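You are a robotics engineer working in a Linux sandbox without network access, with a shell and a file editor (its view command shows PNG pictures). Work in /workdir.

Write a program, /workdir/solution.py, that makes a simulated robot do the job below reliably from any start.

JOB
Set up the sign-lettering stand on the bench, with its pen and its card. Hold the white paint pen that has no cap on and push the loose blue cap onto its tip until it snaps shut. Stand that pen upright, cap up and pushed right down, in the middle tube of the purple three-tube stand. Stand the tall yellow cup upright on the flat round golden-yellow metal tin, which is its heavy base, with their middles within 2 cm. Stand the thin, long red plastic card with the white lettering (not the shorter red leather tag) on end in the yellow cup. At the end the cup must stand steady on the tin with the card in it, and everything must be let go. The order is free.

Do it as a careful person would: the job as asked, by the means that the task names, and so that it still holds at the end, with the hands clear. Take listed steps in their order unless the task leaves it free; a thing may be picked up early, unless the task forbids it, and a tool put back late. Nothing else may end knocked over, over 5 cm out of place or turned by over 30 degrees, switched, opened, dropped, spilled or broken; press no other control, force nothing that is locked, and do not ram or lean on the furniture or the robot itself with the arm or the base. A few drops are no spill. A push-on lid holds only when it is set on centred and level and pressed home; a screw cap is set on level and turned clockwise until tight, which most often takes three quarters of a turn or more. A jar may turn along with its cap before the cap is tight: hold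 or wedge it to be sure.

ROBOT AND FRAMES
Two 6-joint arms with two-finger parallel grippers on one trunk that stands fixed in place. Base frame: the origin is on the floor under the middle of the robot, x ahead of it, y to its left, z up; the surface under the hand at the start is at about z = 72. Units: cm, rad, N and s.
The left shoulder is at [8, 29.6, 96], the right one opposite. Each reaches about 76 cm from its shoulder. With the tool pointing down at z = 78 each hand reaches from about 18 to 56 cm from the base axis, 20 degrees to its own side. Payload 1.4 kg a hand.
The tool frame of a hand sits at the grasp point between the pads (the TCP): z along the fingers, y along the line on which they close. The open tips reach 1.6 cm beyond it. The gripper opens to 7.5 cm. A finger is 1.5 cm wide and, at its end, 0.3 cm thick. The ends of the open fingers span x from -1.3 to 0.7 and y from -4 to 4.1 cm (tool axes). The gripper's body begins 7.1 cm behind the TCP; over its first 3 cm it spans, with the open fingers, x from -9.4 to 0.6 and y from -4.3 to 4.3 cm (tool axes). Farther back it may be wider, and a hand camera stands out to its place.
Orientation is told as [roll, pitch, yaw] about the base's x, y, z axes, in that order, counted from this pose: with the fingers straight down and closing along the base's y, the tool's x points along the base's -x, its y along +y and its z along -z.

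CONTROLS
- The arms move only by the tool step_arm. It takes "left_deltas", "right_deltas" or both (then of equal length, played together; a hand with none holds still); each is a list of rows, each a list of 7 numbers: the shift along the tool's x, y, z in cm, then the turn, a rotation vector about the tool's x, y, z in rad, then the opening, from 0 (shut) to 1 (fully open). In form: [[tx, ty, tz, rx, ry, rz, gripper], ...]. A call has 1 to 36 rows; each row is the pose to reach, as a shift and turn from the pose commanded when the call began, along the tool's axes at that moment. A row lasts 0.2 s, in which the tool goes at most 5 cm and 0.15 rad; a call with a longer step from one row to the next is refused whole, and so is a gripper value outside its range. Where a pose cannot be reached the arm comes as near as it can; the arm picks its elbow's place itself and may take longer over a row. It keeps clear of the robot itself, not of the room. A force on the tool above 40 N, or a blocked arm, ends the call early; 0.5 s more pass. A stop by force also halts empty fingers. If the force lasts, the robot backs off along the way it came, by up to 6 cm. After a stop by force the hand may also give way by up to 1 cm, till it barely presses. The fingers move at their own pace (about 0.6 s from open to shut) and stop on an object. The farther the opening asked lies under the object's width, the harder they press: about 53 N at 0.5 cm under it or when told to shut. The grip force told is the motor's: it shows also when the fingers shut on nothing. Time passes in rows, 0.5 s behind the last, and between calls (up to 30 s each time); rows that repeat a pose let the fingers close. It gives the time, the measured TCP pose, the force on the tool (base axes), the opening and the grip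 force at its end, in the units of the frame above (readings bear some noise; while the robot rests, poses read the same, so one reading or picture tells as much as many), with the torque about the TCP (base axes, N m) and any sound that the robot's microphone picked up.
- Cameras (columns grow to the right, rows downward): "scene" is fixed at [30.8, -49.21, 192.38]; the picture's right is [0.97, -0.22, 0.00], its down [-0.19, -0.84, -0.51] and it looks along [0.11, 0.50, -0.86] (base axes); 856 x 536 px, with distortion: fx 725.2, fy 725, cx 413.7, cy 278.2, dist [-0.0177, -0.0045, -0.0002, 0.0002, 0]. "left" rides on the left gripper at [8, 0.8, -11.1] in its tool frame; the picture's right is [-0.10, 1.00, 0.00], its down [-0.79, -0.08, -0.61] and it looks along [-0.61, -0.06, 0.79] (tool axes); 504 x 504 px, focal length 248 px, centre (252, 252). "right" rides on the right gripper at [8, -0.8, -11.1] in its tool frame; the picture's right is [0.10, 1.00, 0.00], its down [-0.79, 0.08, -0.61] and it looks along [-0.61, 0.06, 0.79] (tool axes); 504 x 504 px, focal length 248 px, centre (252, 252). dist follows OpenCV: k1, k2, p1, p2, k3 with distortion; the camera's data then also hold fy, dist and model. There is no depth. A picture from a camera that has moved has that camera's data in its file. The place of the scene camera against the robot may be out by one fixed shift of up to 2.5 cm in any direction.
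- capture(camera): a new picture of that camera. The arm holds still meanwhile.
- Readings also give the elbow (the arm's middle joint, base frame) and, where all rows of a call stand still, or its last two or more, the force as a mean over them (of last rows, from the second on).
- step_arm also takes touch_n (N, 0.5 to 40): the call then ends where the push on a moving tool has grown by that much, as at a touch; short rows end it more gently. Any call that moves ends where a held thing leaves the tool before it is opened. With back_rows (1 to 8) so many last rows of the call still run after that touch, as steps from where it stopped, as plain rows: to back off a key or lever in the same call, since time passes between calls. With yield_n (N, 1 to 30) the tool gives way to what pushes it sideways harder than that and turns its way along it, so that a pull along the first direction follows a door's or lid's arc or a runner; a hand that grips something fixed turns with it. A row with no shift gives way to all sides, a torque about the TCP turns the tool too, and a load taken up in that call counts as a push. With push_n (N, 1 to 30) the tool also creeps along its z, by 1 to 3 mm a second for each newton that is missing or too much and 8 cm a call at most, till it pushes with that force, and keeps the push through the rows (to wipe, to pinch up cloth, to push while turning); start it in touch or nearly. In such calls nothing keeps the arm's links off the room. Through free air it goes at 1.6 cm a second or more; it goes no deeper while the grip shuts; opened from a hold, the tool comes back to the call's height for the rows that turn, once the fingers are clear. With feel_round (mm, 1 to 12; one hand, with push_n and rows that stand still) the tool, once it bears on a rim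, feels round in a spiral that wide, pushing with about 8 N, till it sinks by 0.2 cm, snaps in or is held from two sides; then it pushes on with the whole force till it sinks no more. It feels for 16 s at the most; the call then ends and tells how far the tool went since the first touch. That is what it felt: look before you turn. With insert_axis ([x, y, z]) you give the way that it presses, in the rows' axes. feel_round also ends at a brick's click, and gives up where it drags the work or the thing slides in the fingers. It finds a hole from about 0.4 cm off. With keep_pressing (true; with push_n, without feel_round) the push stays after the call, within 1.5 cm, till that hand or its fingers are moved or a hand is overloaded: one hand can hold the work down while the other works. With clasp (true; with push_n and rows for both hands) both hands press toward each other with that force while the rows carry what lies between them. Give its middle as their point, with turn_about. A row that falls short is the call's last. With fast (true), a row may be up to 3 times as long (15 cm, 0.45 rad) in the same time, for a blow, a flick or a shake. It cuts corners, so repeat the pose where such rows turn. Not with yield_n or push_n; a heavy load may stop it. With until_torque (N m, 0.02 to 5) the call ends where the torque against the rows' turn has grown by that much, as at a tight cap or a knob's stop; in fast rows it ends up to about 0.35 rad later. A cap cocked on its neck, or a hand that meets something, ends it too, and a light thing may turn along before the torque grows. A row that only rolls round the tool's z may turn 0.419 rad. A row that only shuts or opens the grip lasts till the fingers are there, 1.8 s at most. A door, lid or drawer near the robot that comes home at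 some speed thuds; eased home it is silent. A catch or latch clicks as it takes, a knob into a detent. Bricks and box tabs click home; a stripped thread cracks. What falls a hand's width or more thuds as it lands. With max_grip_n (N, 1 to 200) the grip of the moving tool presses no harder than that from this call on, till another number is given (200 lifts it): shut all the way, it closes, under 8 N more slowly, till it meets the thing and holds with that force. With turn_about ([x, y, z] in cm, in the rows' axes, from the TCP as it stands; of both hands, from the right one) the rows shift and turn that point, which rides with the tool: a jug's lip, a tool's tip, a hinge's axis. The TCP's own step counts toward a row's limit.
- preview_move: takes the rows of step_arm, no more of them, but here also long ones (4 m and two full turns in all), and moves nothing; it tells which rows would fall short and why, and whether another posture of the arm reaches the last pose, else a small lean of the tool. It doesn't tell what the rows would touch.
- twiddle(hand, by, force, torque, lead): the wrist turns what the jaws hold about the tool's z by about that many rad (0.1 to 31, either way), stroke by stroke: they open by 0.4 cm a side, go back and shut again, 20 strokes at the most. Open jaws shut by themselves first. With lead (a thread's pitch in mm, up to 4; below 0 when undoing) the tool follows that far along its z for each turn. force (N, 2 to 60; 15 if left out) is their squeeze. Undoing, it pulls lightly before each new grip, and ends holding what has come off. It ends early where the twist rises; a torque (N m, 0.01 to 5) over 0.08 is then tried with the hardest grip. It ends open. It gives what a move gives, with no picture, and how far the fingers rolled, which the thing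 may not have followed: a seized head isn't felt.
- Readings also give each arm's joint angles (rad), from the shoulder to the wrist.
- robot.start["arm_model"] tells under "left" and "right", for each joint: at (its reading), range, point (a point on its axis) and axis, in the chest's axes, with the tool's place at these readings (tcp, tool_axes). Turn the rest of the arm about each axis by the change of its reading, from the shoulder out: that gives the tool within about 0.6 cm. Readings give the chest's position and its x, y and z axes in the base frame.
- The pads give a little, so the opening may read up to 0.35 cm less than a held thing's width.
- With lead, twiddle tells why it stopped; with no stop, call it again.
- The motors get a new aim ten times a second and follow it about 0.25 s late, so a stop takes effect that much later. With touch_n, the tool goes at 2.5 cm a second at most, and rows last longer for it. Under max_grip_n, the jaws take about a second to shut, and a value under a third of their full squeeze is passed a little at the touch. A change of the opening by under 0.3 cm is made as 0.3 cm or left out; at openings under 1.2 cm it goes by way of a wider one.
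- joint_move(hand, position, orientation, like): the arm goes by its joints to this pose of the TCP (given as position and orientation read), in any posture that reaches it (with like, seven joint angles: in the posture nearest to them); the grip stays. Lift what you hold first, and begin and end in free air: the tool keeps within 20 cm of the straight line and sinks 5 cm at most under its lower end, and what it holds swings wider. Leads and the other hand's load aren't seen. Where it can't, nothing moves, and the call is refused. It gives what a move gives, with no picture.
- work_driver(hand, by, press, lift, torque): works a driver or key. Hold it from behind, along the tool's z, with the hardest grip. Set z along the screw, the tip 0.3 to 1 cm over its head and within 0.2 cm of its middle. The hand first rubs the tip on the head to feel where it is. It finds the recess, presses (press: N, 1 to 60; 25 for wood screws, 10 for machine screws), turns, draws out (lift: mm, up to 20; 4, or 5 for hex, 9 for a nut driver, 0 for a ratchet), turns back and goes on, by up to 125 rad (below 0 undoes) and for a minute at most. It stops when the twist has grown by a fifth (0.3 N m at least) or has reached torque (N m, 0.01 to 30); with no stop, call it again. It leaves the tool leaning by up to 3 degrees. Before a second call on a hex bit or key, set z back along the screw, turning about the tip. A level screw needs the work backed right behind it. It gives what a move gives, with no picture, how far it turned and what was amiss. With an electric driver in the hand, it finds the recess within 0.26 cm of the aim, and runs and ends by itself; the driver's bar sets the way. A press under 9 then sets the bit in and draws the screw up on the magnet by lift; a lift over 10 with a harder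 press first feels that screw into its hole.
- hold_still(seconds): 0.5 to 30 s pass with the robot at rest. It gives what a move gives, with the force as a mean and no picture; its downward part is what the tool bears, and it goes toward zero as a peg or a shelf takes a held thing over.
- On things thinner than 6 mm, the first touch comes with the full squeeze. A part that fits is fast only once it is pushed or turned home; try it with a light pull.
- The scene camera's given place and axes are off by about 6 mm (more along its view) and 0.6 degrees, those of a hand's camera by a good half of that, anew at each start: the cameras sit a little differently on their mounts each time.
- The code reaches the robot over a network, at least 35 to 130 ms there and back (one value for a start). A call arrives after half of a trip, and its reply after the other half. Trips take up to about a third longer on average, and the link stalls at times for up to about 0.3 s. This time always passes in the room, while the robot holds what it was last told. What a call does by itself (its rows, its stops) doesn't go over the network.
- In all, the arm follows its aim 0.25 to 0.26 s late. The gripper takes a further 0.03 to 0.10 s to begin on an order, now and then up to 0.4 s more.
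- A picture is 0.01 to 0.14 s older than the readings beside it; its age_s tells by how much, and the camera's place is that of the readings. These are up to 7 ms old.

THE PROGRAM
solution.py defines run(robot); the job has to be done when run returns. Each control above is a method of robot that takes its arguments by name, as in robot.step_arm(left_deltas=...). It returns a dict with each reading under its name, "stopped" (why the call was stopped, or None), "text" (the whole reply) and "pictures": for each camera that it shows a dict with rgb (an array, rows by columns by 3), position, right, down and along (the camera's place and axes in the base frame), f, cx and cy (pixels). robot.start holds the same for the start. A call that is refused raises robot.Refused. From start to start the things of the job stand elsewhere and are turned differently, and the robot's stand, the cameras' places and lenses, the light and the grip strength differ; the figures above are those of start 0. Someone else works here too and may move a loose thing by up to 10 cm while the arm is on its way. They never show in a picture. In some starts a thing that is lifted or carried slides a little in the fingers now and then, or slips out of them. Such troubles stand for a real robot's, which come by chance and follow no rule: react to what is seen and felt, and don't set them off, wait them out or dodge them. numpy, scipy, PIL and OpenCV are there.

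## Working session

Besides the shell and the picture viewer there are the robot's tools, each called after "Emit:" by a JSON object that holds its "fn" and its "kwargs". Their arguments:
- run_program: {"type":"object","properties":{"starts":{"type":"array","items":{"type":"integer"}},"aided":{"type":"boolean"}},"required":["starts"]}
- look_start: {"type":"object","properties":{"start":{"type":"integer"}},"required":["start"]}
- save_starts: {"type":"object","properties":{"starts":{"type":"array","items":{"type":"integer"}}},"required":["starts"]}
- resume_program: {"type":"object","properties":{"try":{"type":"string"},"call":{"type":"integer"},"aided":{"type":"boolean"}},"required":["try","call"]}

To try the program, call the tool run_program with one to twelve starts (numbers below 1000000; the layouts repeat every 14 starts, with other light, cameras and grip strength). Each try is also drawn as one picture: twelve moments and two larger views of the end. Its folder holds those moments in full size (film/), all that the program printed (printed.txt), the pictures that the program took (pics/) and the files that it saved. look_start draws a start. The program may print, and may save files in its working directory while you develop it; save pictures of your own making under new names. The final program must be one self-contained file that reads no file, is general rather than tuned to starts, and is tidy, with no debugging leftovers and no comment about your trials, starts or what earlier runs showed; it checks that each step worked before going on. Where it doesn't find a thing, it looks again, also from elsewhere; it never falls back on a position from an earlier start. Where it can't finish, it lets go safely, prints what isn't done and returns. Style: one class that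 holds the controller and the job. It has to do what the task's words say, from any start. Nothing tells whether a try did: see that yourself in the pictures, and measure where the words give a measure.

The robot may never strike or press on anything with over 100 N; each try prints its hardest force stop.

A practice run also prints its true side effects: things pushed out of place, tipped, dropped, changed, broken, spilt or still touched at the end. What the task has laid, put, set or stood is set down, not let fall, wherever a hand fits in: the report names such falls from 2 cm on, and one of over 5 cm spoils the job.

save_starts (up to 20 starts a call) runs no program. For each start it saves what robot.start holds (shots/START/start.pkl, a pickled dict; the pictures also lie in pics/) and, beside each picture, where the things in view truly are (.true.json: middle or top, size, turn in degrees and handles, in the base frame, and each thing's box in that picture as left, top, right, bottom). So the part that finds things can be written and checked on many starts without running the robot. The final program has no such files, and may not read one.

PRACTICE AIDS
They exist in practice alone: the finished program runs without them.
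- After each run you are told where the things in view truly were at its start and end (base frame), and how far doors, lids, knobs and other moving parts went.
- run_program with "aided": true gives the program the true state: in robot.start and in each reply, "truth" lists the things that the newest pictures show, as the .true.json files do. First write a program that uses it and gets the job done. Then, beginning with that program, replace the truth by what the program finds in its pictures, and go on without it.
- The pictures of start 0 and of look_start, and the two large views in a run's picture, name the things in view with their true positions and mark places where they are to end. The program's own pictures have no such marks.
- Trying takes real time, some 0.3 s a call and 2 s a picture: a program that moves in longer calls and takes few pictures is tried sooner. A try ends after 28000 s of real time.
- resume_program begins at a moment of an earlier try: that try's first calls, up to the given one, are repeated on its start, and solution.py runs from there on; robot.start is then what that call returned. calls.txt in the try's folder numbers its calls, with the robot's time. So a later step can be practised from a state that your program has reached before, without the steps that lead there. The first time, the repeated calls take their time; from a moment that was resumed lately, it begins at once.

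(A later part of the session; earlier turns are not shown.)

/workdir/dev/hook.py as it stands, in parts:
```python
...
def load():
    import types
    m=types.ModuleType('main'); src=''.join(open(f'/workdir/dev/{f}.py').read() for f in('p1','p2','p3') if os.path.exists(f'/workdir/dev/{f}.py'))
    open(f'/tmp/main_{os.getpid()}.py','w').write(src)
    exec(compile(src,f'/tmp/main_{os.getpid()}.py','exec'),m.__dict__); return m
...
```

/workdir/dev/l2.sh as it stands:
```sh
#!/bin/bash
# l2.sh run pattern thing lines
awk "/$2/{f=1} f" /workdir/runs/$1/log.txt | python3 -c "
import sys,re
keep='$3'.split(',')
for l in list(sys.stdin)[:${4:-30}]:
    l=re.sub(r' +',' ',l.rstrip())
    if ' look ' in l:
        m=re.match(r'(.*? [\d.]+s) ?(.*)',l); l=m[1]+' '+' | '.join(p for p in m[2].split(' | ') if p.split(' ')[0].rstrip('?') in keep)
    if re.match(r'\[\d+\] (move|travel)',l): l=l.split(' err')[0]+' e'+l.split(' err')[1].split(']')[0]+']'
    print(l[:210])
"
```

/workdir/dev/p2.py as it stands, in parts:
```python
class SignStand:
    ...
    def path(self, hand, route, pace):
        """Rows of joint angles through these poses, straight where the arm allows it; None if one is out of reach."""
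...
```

```bash
cd /workdir; export OMP_NUM_THREADS=1; cat > /tmp/q.py <<'E'
import pickle,glob,os,sys,numpy as np
sys.path.insert(0,'/workdir/dev'); import hook
for r in sorted(glob.glob('/workdir/runs/02[123]*')):
    fs=sorted(glob.glob(r+'/st/*.pkl'),key=lambda f:int(f.split('/')[-1][:-4])); seq=[]; tin=None
    for f in fs[-26:]:
        T=pickle.load(open(f,'rb'))['truth']
        if 'wax tin' in T: tin=np.array(T['wax tin']['centre'])
        if 'pen cup' in T and tin is not None:
            d=np.array(T['pen cup']['centre'])-tin
            if d[2]>5.2 and np.hypot(*d[:2])<3:
                e='%.1f,%.1f,%.1f'%(d[0],d[1],d[2]-5.5)
                if not seq or seq[-1]!=e: seq.append(e)
    if seq and np.hypot(*map(float,seq[-1].split(',')[:2]))>0.45: print(r[-9:],' > '.join(seq))
E
python3 /tmp/q.py; dev/l2.sh 022_start2008 "take left cup" cup,tin 12 | cut -c1-150
```

```text
start1006 -0.2,0.3,3.1 > 0.0,-0.1,0.5 > -0.5,-0.4,0.0
start2000 -0.1,0.2,3.4 > 0.1,-0.1,0.5 > -0.4,-0.4,0.0
start2003 -0.1,0.3,3.2 > 0.0,-0.1,0.5 > 0.1,-0.3,0.0 > 0.0,-0.5,0.0
start2008 -0.1,0.6,3.4 > 0.0,-0.1,0.5 > -0.4,-0.5,0.0 > -0.5,-0.7,0.0
start3000 -0.1,0.4,2.9 > -0.1,-0.2,0.4 > 0.0,-0.1,0.0 > 0.1,-0.5,0.0
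start3007 0.0,0.6,2.9 > -0.1,0.0,0.3 > 0.1,-0.2,0.0 > -0.2,-0.5,0.0
[133] take left cup True
[134] travel right [ 33. -26. 96.] e [-0.06 -0.02 -0.07]
[136] travel left [52.8 4.3 83.5] e [-0.07 0.18 -0.07]
[137] look l ['tin', 'cup'] True 0.1s tin q0.97 s0.7 m4[-0.02 -0.38 0.02] | cup q0.98 s0.6 m14[ 0.03 -0.45 -0. ]
[140] move left [52.8 4.3 80.6] e [ 0.08 -0.17 -0.04]
[141] look l ['tin', 'cup'] True 0.1s tin q1.00 s0.7 m2[-0.02 -0.38 0.02] | cup q1.00 s0.6 m4[-0.03 -0.34 -0.03]
[142] move left [52.8 4.3 79.7] e [-0.02 0.02 0.26]
[144] grip left 7.8100000000000005 w 7.49 f 0.0
[145] move left [49.8 6.2 86. ] e [-0.05 -0.07 -0.3 ]
[145] release left
[145] put cup
[146] look l ['cup', 'tin'] True 0.2s tin q0.92 s0.7 m1[-0.01 -0.35 0.02] | cup q0.93 s0.6 m1[-0.01 -0.32 -0.03]
```

```bash
cd /workdir; mkdir -p bak/v23 && cp dev/p[123].py bak/v23/; awk 'length>120{print FILENAME":"FNR": "$0}' dev/p1.py dev/p2.py dev/p3.py | sed 's/^dev\///'
```

```text
p1.py:116:     return solid(np.vstack([np.c_[x + r * np.cos(angle), r * np.sin(angle), np.full(36, z)] for r, z in profile]), colour)
p1.py:157:     plain = dict(mark=np.zeros(3), round=True, mouth=None, landmarks=(), width=None, support=None, pose=None, holder=None,
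p1.py:160:         "stand": dict(parts=[plate] + tubes, colour="purple", rests=[upright(2.4)], patch=(25, 200), mark=-Z, round=False,
p1.py:163:         "cup": dict(parts=[cup], colour="yellow", rests=[upright(4.5), lying(3.2)], patch=(15, 180), mouth=(4.5, 3.03, 2.4, 1.17),
p1.py:165:         "card": dict(parts=[card], colour="red", rests=[lying(0.16), lying(1.47) @ turn(Z, 90)], patch=(3, 32), round=False,
p1.py:203:             * ramp(saturation * (1 + shade * ramp(value, 90, 60) + glare * ramp(value, 100, 150)), least - 0.08, least + 0.08)
p1.py:208:     return Record(opponent=rgb @ OPPONENT.T, like=like, focal=picture["f"], centre=np.array([picture["cx"], picture["cy"]]),
p1.py:272:     clear = (points[:, 2] > 3) & (pixels.min(1) > 5) & (pixels[:, 0] < 2 * view.centre[0] - 5) & (pixels[:, 1] < LAST_ROW)
p1.py:286:     rings = [apply(frame, np.c_[radius * np.cos(angle), radius * np.sin(angle), np.full(24, end)]) for radius in (rim, inner)]
p1.py:341:     for point, axis, turned in zip(arm.point, arm.axis, np.moveaxis(rot(arm.axis * (angles - arm.at)[..., None]), -3, 0)):
p2.py:61:                 trust = found * (pixels[:, 1] < 292) * np.minimum(norm(sides, axis=1) / 9, 4) / (1 + (4 * offsets / reach) ** 2)
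p2.py:174:             trust = found * np.where(colours == "white", 0.35, 1) / (1 + (3 * offsets / reach) ** 2) / (0.12 + found.sum() / 200)
p2.py:191:             return [Record(pose=pose(PADS) @ turn(Y, angle) @ pose(-PADS) @ thing.pose @ pose(slide * Z), freedom=thing.freedom)
p2.py:202:             if depth * norm(ray) > 48 or not thing.patch[0] < area * (depth / view.focal) ** 2 / norm(ray) < thing.patch[1]:
p2.py:216:             rests = [turn(Y, slant) @ rest for rest in thing.rests for slant in ([0] if rest[2, 2] > 0.9 else [-10, 10])]
p2.py:229:         return (0.5, 0.5, 0.3, 0.15, 0.15, 0.3) if thing.support.rim > thing.support.seat else (1.5, 1.5, 0.1, 0.01, 0.01, 0)
p2.py:272:             if match.quality > least_quality + 0.04 and match.share > 1.8 * least_share and self.credible(view, thing, match):
p2.py:289:         system = np.linalg.qr(np.vstack([system, np.eye(1, 8) / 0.3]), mode="r")[1:7]  # edges may all lie a bit out or in
p2.py:349:         """Plays rows of joint angles, given as (hand, rows) with rows of equal length. Returns why it stopped, if it did."""
p2.py:388:                 share = np.linspace(0, 1, 2 + int(1.5 * np.abs(change) @ np.maximum(np.array([60, 55, 50, 25, 22, 5]) / pace, 10)))[1:]
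p2.py:443:         """Goes to a pose by the lowest way that keeps clear of the things and the other hand, and a load over the bench."""
p2.py:448:         least = BENCH + 11 - lower[2, 3] if hand.load is None else BENCH + HOVER - self.bottom(hand.load, lower @ hand.load.pose)
p2.py:462:             room, away = self.clearance(hand, frames, width, obstacles, sag), norm(frames[:, None, :2, 3] - ends[:, :2], axis=2)
p2.py:488:             room = min(self.clearance(hand, [frames[index]], width or hand.width, obstacles)[0] for hand, frames in options)
p3.py:14:         aside = pose(np.c_[x, np.full(len(x), place[1] + 24 * other.side), BENCH + z]) @ turn(Z, yaw) @ pose(axes=tool[:3, :3])
p3.py:72:         """For each tilt of a grip from above, how well the hand gets a thing over its support: 1 is with room to spare."""
p3.py:107:         """Goes toward a grip in steps, looking before each and after the last. False if the thing has gone elsewhere."""
p3.py:210:         x, y, yaw, slant, index = grid((-7, -3, 1), range(-15, 16, 3), range(0, 360, 15), (0, -15, 15, -30, 30), range(len(rests)))
p3.py:214:         cost = np.abs(slant) + ((y + 3 * hand.side) / 6) ** 2 + (frames[:, 0, 3] - 44) ** 2 / 30 - 2 * frames[:, :2, 2].sum(1)
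p3.py:228:         self.settle_at(thing, pose([*self.where(thing)[:2, 3], BENCH]) @ turn(Z, yaw[best]) @ rests[best], None, ON_BENCH)
p3.py:283:         x, y, z, yaw, rise, roll = grid((42, 47), (-10, 0, 10), (13, 18, 24), range(0, 360, 15), (-20, 0, 20, 40), range(0, 360, 15))
p3.py:285:         offer, index = grid(np.flatnonzero(self.solve(giver, offers @ inv(thing.pose))[1] > 0.05), np.argsort(unfit)[:10]).astype(int)
p3.py:290:             cost += 10 * np.max([strain(hand.arm, self.solve(hand, frames)[0], offers[:, :3, 3], offers[:, :3, 2]) ** 2 @ STIFFNESS
p3.py:314:         grasp = self.meet(giver, hand_pose(thing.handle * Z, yaws, tilt) @ pose((0.3 if thing.round else -0.3) * X), width)
p3.py:364:         self.bear([(self.solve(self.left, self.cap_pose((PEN_NECK - depth) * Z - 0.18 * slant * side, slant * lean))[0][0],
```

```bash
cd /workdir; ls; ls bak dev; wc dev/p[123].py; cat dev/p1.py
```

```text
bak
dev
pics
runs
shots
solution.py
start0
view
bak:
p1.py
p2.py
p3.py
sol_018.py
v21
v22
v23

dev:
D.pkl
S.pkl
__pycache__
base.py
cardseq.py
clutter.pkl
cmp.py
crop.py
dry.py
e1.py
ed.py
ends.py
ends2.py
exp1.py
fing.py
hi.py
hook.py
kin.py
l2.sh
lg.sh
mont.py
p1.py
p2.py
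p3.py
pc.py
plans.txt
reg.py
rp.py
shape.py
shape2.py
sl.py
stub.py
stub_drop.py
t1.py
t10.py
t2.py
t3.py
t4.py
t5.py
t6.py
t7.py
t8.py
t9.py
tab.py
tr.py
vis.py
  381  2787 20590 dev/p1.py
  501  3530 29477 dev/p2.py
  513  3181 27639 dev/p3.py
 1395  9498 77706 total
"""Sets up the sign-lettering stand.

The left hand holds the cap and the right hand the pen while the two are pushed together. The left hand then
stands the pen in the middle tube and the cup on the tin, and hands the card over to be lowered into the cup.
Things are found by fitting their outlines in the hand cameras' pictures. One Kalman filter keeps the poses
of the things together with the errors of the arms' readings. Poses are 4 x 4 matrices, lengths are in cm.
"""

from itertools import product
from types import SimpleNamespace as Record

import cv2
import numpy as np
from numpy.linalg import inv, norm
from scipy.spatial import ConvexHull
from scipy.spatial.transform import Rotation

X, Y, Z = np.eye(3)
BENCH = 72.0
TRUNK_FRONT = 17.5  # how near a hand may come to the plate that bears the shoulders
FULL_OPENING = 7.5
JOINTS = [0, 1, 3, 4, 5, 6]
STIFFNESS = 100 * np.array([80, 80, 80, 10, 10, 10])  # N cm per rad
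FRICTION_LAG = np.radians([0.2, 0.5, 0.3, 0.22, 0.25, 0.25])
JOINT_OFFSET = np.radians([1.0, 1.2, 1.5, 4.0, 2.5, 3.0])
JOINT_PLAY = np.radians([0.15, 0.2, 0.25, 0.4, 0.35, 0.4])
ON_BENCH = (5, 5, 0.04, 0.003, 0.003, 0.6)  # how far a thing may stray: shifts in cm, turns in rad
PROPPED = (5, 5, 0.8, 0.15, 0.15, 0.6)
IN_HAND = (0.4, 0.08, 0.4, 0.03, 0.12, 0.03)
HOVER = 3.5  # a load is carried this high over what it passes, in case it sinks in the fingers
RETREAT = 7.0  # the fingers come from so far back, and go back as far
TILTS = np.array([33, 37, 41, 45])  # of a grip from above: the more the hand is tilted, the farther it reaches
PADS = np.array([-0.2, 0, 1.1])  # where the fingers bear on a thing, in tool axes

# A finger's outline in tool axes; y counts outward from its inner face.
FINGER = np.array([[0.66, 2.2, -4.5], [0.66, 1.14, -2], [0.66, 0.74, -1], [0.66, 0.28, 1.63], [0.66, 0, 1.63],
                   [-0.43, 0, 1.63], [-1.87, 0, 0], [-2.71, 0, -1.5], [-5.58, 0, -4]])
LAST_ROW = 322  # the gripper's body fills the picture below this row
# Each colour's hue and its span, its least saturation, and how much of that it loses in shade and in glare.
HUES = {"blue": (220, 16, 0.45, 0.8, 0), "red": (0, 14, 0.5, 0, 1.5), "purple": (268, 18, 0.35, 0, 0),
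        "yellow": (48, 12, 0.25, 0, 0)}
NO_MATCH = Record(quality=0, share=0)
OPPONENT = np.array([[0.4, 0.4, 0.4], [1.4, -1.4, 0], [0.8, 0.8, -1.6]], np.float32)

# Measures along each thing's own z, from its middle.
PEN_TAIL, PEN_BAND, PEN_SHOULDER, PEN_NECK, PEN_TIP = -6.12, (1.44, 2.28), 3.26, 5.06, 6.17
PEN_RADIUS, CAP_RADIUS, CAP_BORE, CAP_END = 0.79, 0.86, 0.56, 2.0
CAP_SEAT = PEN_SHOULDER + CAP_END
CARD_THICKNESS = 0.3


def rot(vector):
    vector = np.array(vector, float)
    return Rotation.from_rotvec(vector.reshape(-1, 3)).as_matrix().reshape(vector.shape + (3,))


def pose(place=(0, 0, 0), axes=np.eye(3)):
    place = np.asarray(place, float)
    result = np.zeros(np.broadcast_shapes(place.shape[:-1], axes.shape[:-2]) + (4, 4))
    result[..., :3, :3], result[..., :3, 3], result[..., 3, 3] = axes, place, 1
    return result


def turn(axis, degrees):
    return pose(axes=rot(np.multiply.outer(np.radians(degrees), axis)))


def hand_pose(place, yaw, tilt):
    """Fingers down, then tilted away from the camera's side, then turned about the vertical."""
    return pose(place) @ turn(Z, yaw) @ turn(Y, 180 - np.asarray(tilt))


def apply(frame, points):
    return points @ frame[:3, :3].T + frame[:3, 3]


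def twist(start, end):
    """The shift and the rotation vector that lead from one pose to another."""
    return np.r_[end[:3, 3] - start[:3, 3], Rotation.from_matrix(end[:3, :3] @ start[:3, :3].T).as_rotvec()]


def nudge(frame, step):
    return pose(frame[:3, 3] + step[:3], rot(step[3:]) @ frame[:3, :3])


def swing(start, end):
    """The smallest rotation vector that turns one direction into another."""
    axis = np.cross(start, end)
    return axis / (norm(axis) + 1e-12) * np.arctan2(norm(axis), start @ end)


def heading(vector):
    return np.degrees(np.arctan2(vector[1], vector[0]))


def grid(*values):
    return np.array(list(product(*values)), float).T


def ramp(value, zero, one):
    return np.clip((value - zero) / (one - zero), 0, 1)


def solid(corners, colour=None):
    """A convex body: its corners, its bounding planes and a sparse cover of its edges with points."""
    hull = ConvexHull(corners)
    ends = corners[np.vstack([hull.simplices[:, pair] for pair in ([0, 1], [1, 2], [0, 2])])]
    points = np.vstack([ends[:, 0] * share + ends[:, 1] * (1 - share) for share in np.linspace(0, 1, 9)])
    points = points[np.unique(np.floor(points / 1.3), axis=0, return_index=True)[1]]
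    return Record(corners=corners, colour=colour, planes=np.unique(hull.equations.round(4), axis=0),
                  cover=np.vstack([points, corners[:: 1 + len(corners) // 24]]))


def lathe(profile, colour=None, x=0.0):
    angle = np.arange(36) * np.pi / 18
    return solid(np.vstack([np.c_[x + r * np.cos(angle), r * np.sin(angle), np.full(36, z)] for r, z in profile]), colour)


def block(xs, ys, zs, colour=None):
    return solid(grid(xs, ys, zs).T, colour)


def distances(points, bodies):
    """How far each point lies outside of these convex bodies, each given with its pose; 5 cm if none is near."""
    room = np.full(points.shape[:-1], 5.0)
    for frame, part in bodies:
        corners = apply(frame, part.corners)
        near = ((points > corners.min(0) - 3) & (points < corners.max(0) + 3)).all(-1)
        if near.any():
            planes = part.planes @ inv(frame)
            room[near] = np.minimum(room[near], (points[near] @ planes[:, :3].T + planes[:, 3]).max(1))
    return room


def cover(thing):
    return np.vstack([part.cover for part in thing.parts])


def cap_body(z):
    return lathe([(CAP_RADIUS, z - CAP_END), (CAP_RADIUS, z + CAP_END - 0.18), (0.68, z + CAP_END)], "blue")


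def catalogue():
    """The things of the job. A rest is a way to lie on the bench, the usual one first. Mark and patch are the
    middle of the thing's colour and the range of its area as seen, in square cm. A thing is held at its handle and
    stood with its foot on its support's seat; it has to pass the support's rim within the tolerance. A mouth is
    given by its height, a radius on its rim and one inside, and how many times brighter the rim is at the least."""
    upright, lying = lambda height: pose(height * Z), lambda height: pose(height * Z) @ turn(Y, 90)
    barrel = lathe([(PEN_RADIUS, PEN_TAIL), (PEN_RADIUS, PEN_SHOULDER - 0.13), (0.65, PEN_SHOULDER)], "white")
    neck = lathe([(0.52, PEN_SHOULDER), (0.52, PEN_NECK - 0.12), (0.4, PEN_NECK)], "white")
    nib = lathe([(0.21, PEN_NECK), (0.08, PEN_TIP)], "blue")
    tubes = [lathe([(1.53, -2.2), (1.53, 2.35)], "purple", x) for x in (-5, 0, 5)]
    plate = block((-7.4, 7.4), (-3.42, 3.42), (-2.4, -1.8), "purple")
    tin = lathe([(4.16, -1), (4.16, 0.57), (3.73, 1)], "yellow")
    cup = lathe([(3.2, -4.5), (3.2, 4.5)], "yellow")
    card = block((-0.15, 0.15), (-1.47, 1.47), (-3.73, 3.73), "red")
    plain = dict(mark=np.zeros(3), round=True, mouth=None, landmarks=(), width=None, support=None, pose=None, holder=None,
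                 freedom=np.zeros((6, 6)), doubt=0)
    things = {name: Record(**{**plain, "name": name, **traits}) for name, traits in {
        "stand": dict(parts=[plate] + tubes, colour="purple", rests=[upright(2.4)], patch=(25, 200), mark=-Z, round=False,
                      rim=2.35, seat=-1.6, tolerance=0.15),
        "tin": dict(parts=[tin], colour="yellow", rests=[upright(1)], patch=(15, 180), rim=1, seat=1, tolerance=0.4),
        "cup": dict(parts=[cup], colour="yellow", rests=[upright(4.5), lying(3.2)], patch=(15, 180), mouth=(4.5, 3.03, 2.4, 1.17),
                    width=6.4, handle=1.6, foot=-4.5, rim=4.5, seat=-4.1, tolerance=0.4),
        "card": dict(parts=[card], colour="red", rests=[lying(0.16), lying(1.47) @ turn(Z, 90)], patch=(3, 32), round=False,
                     landmarks=(-3.73, 3.73), width=2.95, handle=2.8, foot=-3.73),
        "pen": dict(parts=[barrel, neck, nib], colour="blue", rests=[lying(0.8)], patch=(0.35, 2.6), mark=1.86 * Z,
                    landmarks=PEN_BAND, width=2 * PEN_RADIUS, handle=CAP_SEAT + 1.3, foot=PEN_TAIL),
        "cap": dict(parts=[cap_body(0)], colour="blue", rests=[upright(CAP_END), lying(0.87)], patch=(1.5, 12),
                    mouth=(-CAP_END, 0.68, 0.3, 1.8), width=2 * CAP_RADIUS, handle=1.3),
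    }.items()}
    for name, support in (("pen", "stand"), ("cup", "tin"), ("card", "cup")):
        things[name].support = things[support]
    return things


def gripper_parts():
    """The two convex pieces of a finger on the +y side, and the fixed parts of a hand."""
    def piece(sections):
        return solid(np.array([[x, y, z] for z, back, thick in sections for x in (0.66, back) for y in (0, thick)]))

    finger = [piece([(1.63, -0.43, 0.28), (0, -1.87, 0.56), (-1.5, -2.71, 0.9)]),
              piece([(-1.5, -2.71, 0.9), (-4.5, -6.2, 2.2), (-6.8, -9.2, 2.4)])]
    fixed = [block((-9.4, 0.7), (-4.8, 4.8), (-11, -6.8)), lathe([(3.6, -26), (3.6, -11)], x=-4.4),
             block((0, 9.8), (-2.6, 2.6), (-14, -9.3))]
    return finger, fixed


def project(view, points):
    return points[:, :2] / np.maximum(points[:, 2:], 0.5) * view.focal + view.centre


def sample(image, pixels):
    pixels = pixels.astype(np.float32)
    return cv2.remap(image, pixels[..., 0], pixels[..., 1], cv2.INTER_LINEAR, borderMode=cv2.BORDER_REPLICATE)


def develop(picture, gain):
    """The picture in balanced colours, with a map for each colour that tells how much a pixel looks like it."""
    rgb = cv2.GaussianBlur(picture["rgb"].astype(np.float32) * gain, (0, 0), 0.7)
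    hue, saturation, value = cv2.split(cv2.cvtColor(cv2.GaussianBlur(rgb, (0, 0), 0.7), cv2.COLOR_RGB2HSV))
    like = {name: ramp(np.abs((hue - middle + 180) % 360 - 180), span + 4, span - 4) * ramp(value, 20, 35)
            * ramp(saturation * (1 + shade * ramp(value, 90, 60) + glare * ramp(value, 100, 150)), least - 0.08, least + 0.08)
            for name, (middle, span, least, shade, glare) in HUES.items()}
    like["dark"] = ramp(value, 105, 75) * ramp(saturation, 0.4, 0.25)
    like["bore"] = like["blue"]
    like["white"] = ramp(saturation, 0.35, 0.25) * ramp(value, 45, 65)
    return Record(opponent=rgb @ OPPONENT.T, like=like, focal=picture["f"], centre=np.array([picture["cx"], picture["cy"]]),
                  warmth=cv2.GaussianBlur(rgb[..., 0] - rgb[..., 2], (0, 0), 1.0) / (value + 5), blobs={})


def blobs(view, colour):
    """The middles and areas of the patches of one colour."""
    if colour not in view.blobs:
        mask = (view.like[colour][:LAST_ROW] > 0.5).astype(np.uint8)
        _, _, stats, middles = cv2.connectedComponentsWithStats(mask)
        view.blobs[colour] = [(middle, area) for middle, area in zip(middles[1:], stats[1:, 4]) if area >= 10]
    return view.blobs[colour]


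def outline(view, thing, frame):
    """Points on the outline of a thing at this pose in the camera's axes, with their outward normals in the
    picture and the colour that lies inside of them."""
    shapes = []
    for part in thing.parts:
        corners = apply(frame, part.corners)
        corners = corners[cv2.convexHull(project(view, corners).astype(np.float32), returnPoints=False)[:, 0]]
        pixels = project(view, corners)
        sides = np.roll(pixels, -1, 0) - pixels
        lengths = norm(sides, axis=1) + 1e-9
        shapes.append((corners, pixels, sides[:, ::-1] * [1, -1] / lengths[:, None], lengths))
    points, normals, colours = [], [], []
    for index, (corners, _, outward, lengths) in enumerate(shapes):
        run = np.r_[0, np.cumsum(lengths)]
        marks = np.arange(min(1.2, run[-1] / 2), run[-1], max(2.5, run[-1] / 160))
        side = np.clip(np.searchsorted(run, marks) - 1, 0, len(lengths) - 1)
        first, second, share = corners[side], np.roll(corners, -1, 0)[side], (marks - run[side]) / lengths[side]
        share = share * first[:, 2] / (share * first[:, 2] + (1 - share) * second[:, 2] + 1e-9)
        spots = first + (second - first) * share[:, None]
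        free = np.ones(len(spots), bool)
        for other, (_, pixels, bounds, _) in enumerate(shapes):
            if other != index and thing.parts[other].colour == thing.parts[index].colour:
                beyond = (project(view, spots) @ bounds.T - (pixels * bounds).sum(1)).max(1)
                free &= beyond > (1.5 if other < index else -0.3)
        points.append(spots[free])
        normals.append(outward[side][free])
        colours += [thing.parts[index].colour] * free.sum()
    points, normals, colours = np.vstack(points), np.vstack(normals), np.array(colours)
    axis, angle = frame[:3, 2], np.arange(24) * np.pi / 12
    radial = np.c_[np.cos(angle), np.sin(angle)] @ frame[:3, :2].T
    rings = []
    if thing.name == "pen":
        height = (points - frame[:3, 3]) @ axis
        colours = np.where((PEN_BAND[0] < height) & (height < PEN_BAND[1]), "blue", colours)
        rings = [(PEN_RADIUS, z, radial, way * axis, "blue") for z, way in zip(PEN_BAND, (-1, 1))]
    elif thing.name == "cap":
        rings = [(CAP_BORE, -CAP_END, -axis, -radial, "bore")]
    for radius, z, surface, outward, colour in rings:
        spots = frame[:3, 3] + radius * radial + z * axis
        facing, pixels = (surface * spots).sum(1) / norm(spots, axis=1) < -0.3, project(view, spots)
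        across = (project(view, spots + 0.01 * np.cross(axis, radial)) - pixels)[:, ::-1] * [1, -1]
        across *= np.sign((across * (project(view, spots + 0.01 * outward) - pixels)).sum(1))[:, None]
        across /= norm(across, axis=1)[:, None] + 1e-12
        points, normals = np.vstack([points, spots[facing]]), np.vstack([normals, across[facing]])
        colours = np.append(colours, np.full(facing.sum(), colour))
    return points, normals, colours


def in_sight(view, points, screens):
    """Which points lie in the picture and behind none of the screens, each given by its bounding planes."""
    pixels = project(view, points)
    clear = (points[:, 2] > 3) & (pixels.min(1) > 5) & (pixels[:, 0] < 2 * view.centre[0] - 5) & (pixels[:, 1] < LAST_ROW)
    for planes in screens:
        slope = points @ planes[:, :3].T + 1e-9
        crossing = -planes[:, 3] / slope
        enter = np.where(slope < 0, crossing, 0).max(1)
        leave = np.where(slope > 0, crossing, 1).min(1)
        clear &= np.maximum(enter, 0) >= np.minimum(leave, 0.98)
    return clear


def back_to_front(view, thing, frame):
    """Whether the end of a hollow thing that faces the camera is open where this pose has it shut, or the reverse."""
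    height, rim, inner, contrast = thing.mouth
    end, angle = -np.sign(frame[:3, 2] @ frame[:3, 3]) * abs(height), np.arange(24) * np.pi / 12
    rings = [apply(frame, np.c_[radius * np.cos(angle), radius * np.sin(angle), np.full(24, end)]) for radius in (rim, inner)]
    middle = rings[0].mean(0)
    if -np.sign(end) * frame[:3, 2] @ middle < 0.33 * norm(middle) or not in_sight(view, rings[0], view.screens).all():
        return False
    on_rim, inside = (sample(view.opponent, project(view, ring)[None])[0, :, 0] + 3 for ring in rings)
    return (np.median(on_rim / inside) > contrast) != (end == height)


def find_edges(view, pixels, normals, colours, reach):
    """How far along its normal the edge of its colour lies from each pixel, and how sure that is: 1 if the
    colours on its two sides are right, 0.5 for any edge close by where colour tells little, 0 for none."""
    steps = np.arange(-reach - 3, reach + 3.01, 0.5)
    lines = pixels[:, None] + normals[:, None] * steps[None, :, None]
    along = normals[:, None, ::-1] * [1, -1]
    shades = np.mean([sample(view.opponent, lines + side * along) for side in (-1, 0, 1)], 0)
    contrast = norm(shades[:, 8:-4] - shades[:, 4:-8], axis=2)
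    like, white = np.zeros(lines.shape[:2], np.float32), colours == "white"
    for colour in set(colours):
        like[colours == colour] = sample(view.like[colour], lines[colours == colour])
    if white.any():
        warmth = sample(view.warmth, lines[white])
        like[white] *= ramp(warmth - min(0.05, np.percentile(warmth, 20)), 0.08, 0.04)
    steps, count, each = steps[6:-6], len(steps) - 12, np.arange(len(pixels))
    inside, outside = (np.mean([like[:, i:i + count] for i in range(first, first + 4)], 0) for first in (0, 9))
    border = inside * (1 - np.where(white, 0.6, 1)[:, None] * outside)
    faint = (white | (colours == "bore")) & (reach <= 4)
    best = (np.sqrt(contrast) * (border + 0.5 * faint[:, None]) * np.exp(-0.5 * (steps / reach) ** 2)).argmax(1)
    for _ in range(3):
        best = np.clip(best, 1, count - 2)
        best += np.argmax([contrast[each, best + i] for i in (-1, 0, 1)], 0) - 1
    found = (best > 0) & (best < count - 1)
    best = np.clip(best, 1, count - 2)
    before, peak, after = (contrast[each, best + i] for i in (-1, 0, 1))
    offsets = steps[best] + 0.5 * np.clip(0.5 * (before - after) / (before - 2 * peak + after - 1e-6), -1, 1)
    return offsets, (found & (peak > 7)) * np.maximum(border[each, best] > 0.25, 0.5 * faint)


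def edge_slopes(view, points, normals, pivot):
    """How the edges move along their normals as the points shift, and turn about the pivot."""
    shift = np.c_[normals, -(normals * points[:, :2]).sum(1) / points[:, 2]] * view.focal / points[:, 2:]
    return np.c_[shift, np.cross(points - pivot, shift)]


def arm_model(model, chest):
    """An arm's joints at the start, with the point where its last two axes meet."""
    at, limits, point, axis = (np.array(model[key], float)[JOINTS] for key in ("at", "range", "point", "axis"))
    point, axis = point + chest, axis / norm(axis, axis=1)[:, None]
    home = pose(model["tcp"] + chest, Rotation.from_matrix(np.array(model["tool_axes"]).T).as_matrix())
    wrist = point[5] + axis[5] * ((point[4] - point[5]) @ axis[5])
    return Record(at=at, limits=limits, point=point, axis=axis, home=home, wrist=wrist)


def forward(arm, angles):
    """The tool's pose and the Jacobian at these joint angles."""
    frame, points, axes = pose(0 * angles[..., :3]), [], []
    for point, axis, turned in zip(arm.point, arm.axis, np.moveaxis(rot(arm.axis * (angles - arm.at)[..., None]), -3, 0)):
        points.append(frame[..., :3, :] @ np.r_[point, 1])
        axes.append(frame[..., :3, :3] @ axis)
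        frame = frame @ pose(point - turned @ point, turned)
    frame = frame @ arm.home
    return frame, np.moveaxis(np.concatenate([np.cross(axes, frame[..., :3, 3] - np.array(points)), axes], -1), 0, -1)


def strain(arm, angles, point, force):
    """How far the joints' aims must lead the joints for the hand to press with a force at a point."""
    frame, jacobian = forward(arm, angles)
    wrench = np.concatenate([force, np.cross(point - frame[..., :3, 3], force)], -1)
    return (wrench[..., None] * jacobian).sum(-2) / STIFFNESS


def inverse(arm, frames):
    """The joint angles for tool poses, and how far the elbow is from being stretched out (below 0: out of reach)."""
    normal = arm.axis[1]

    def in_plane(vector):
        return vector @ (Z + 1j * np.cross(normal, Z))

    moved = frames.reshape(-1, 4, 4) @ inv(arm.home)
    wrist = moved[:, :3] @ np.r_[arm.wrist, 1] - arm.point[0]
    base = np.angle(wrist @ (X + 1j * Y) / ((arm.wrist - arm.point[0]) @ (X + 1j * Y)))
    undo = rot(np.outer(-base, Z))
    wrist, axes = (undo @ wrist[..., None])[..., 0], undo @ moved[:, :3, :3]
    last = axes @ arm.axis[5]
    bend = np.arccos(np.clip(last @ normal, -1, 1)) - np.arccos(arm.axis[5] @ normal)
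    pitch = np.angle(in_plane(last) / in_plane(arm.axis[5]))
    span = in_plane(wrist - arm.point[1] + arm.point[0]) - in_plane(arm.wrist - arm.point[3]) * np.exp(1j * pitch)
    upper, lower = in_plane(arm.point[2] - arm.point[1]), in_plane(arm.point[3] - arm.point[2])
    cosine = (abs(span) ** 2 - abs(upper) ** 2 - abs(lower) ** 2) / (2 * abs(upper * lower))
    elbow = np.arccos(np.clip(cosine, -1, 1)) - np.angle(lower / upper)
    shoulder = np.angle(span / (upper + lower * np.exp(1j * elbow)))
    rest = (rot(np.outer(pitch, normal)) @ rot(np.outer(bend, arm.axis[4]))).swapaxes(1, 2) @ axes
    angles = arm.at + np.c_[base * arm.axis[0, 2], shoulder, elbow, pitch - shoulder - elbow, bend,
                            Rotation.from_matrix(rest).as_rotvec() @ arm.axis[5]]
    angles[:, [3, 5]] = (angles[:, [3, 5]] + np.pi) % (2 * np.pi) - np.pi
    return angles, 2 * (0.96 - cosine)
```

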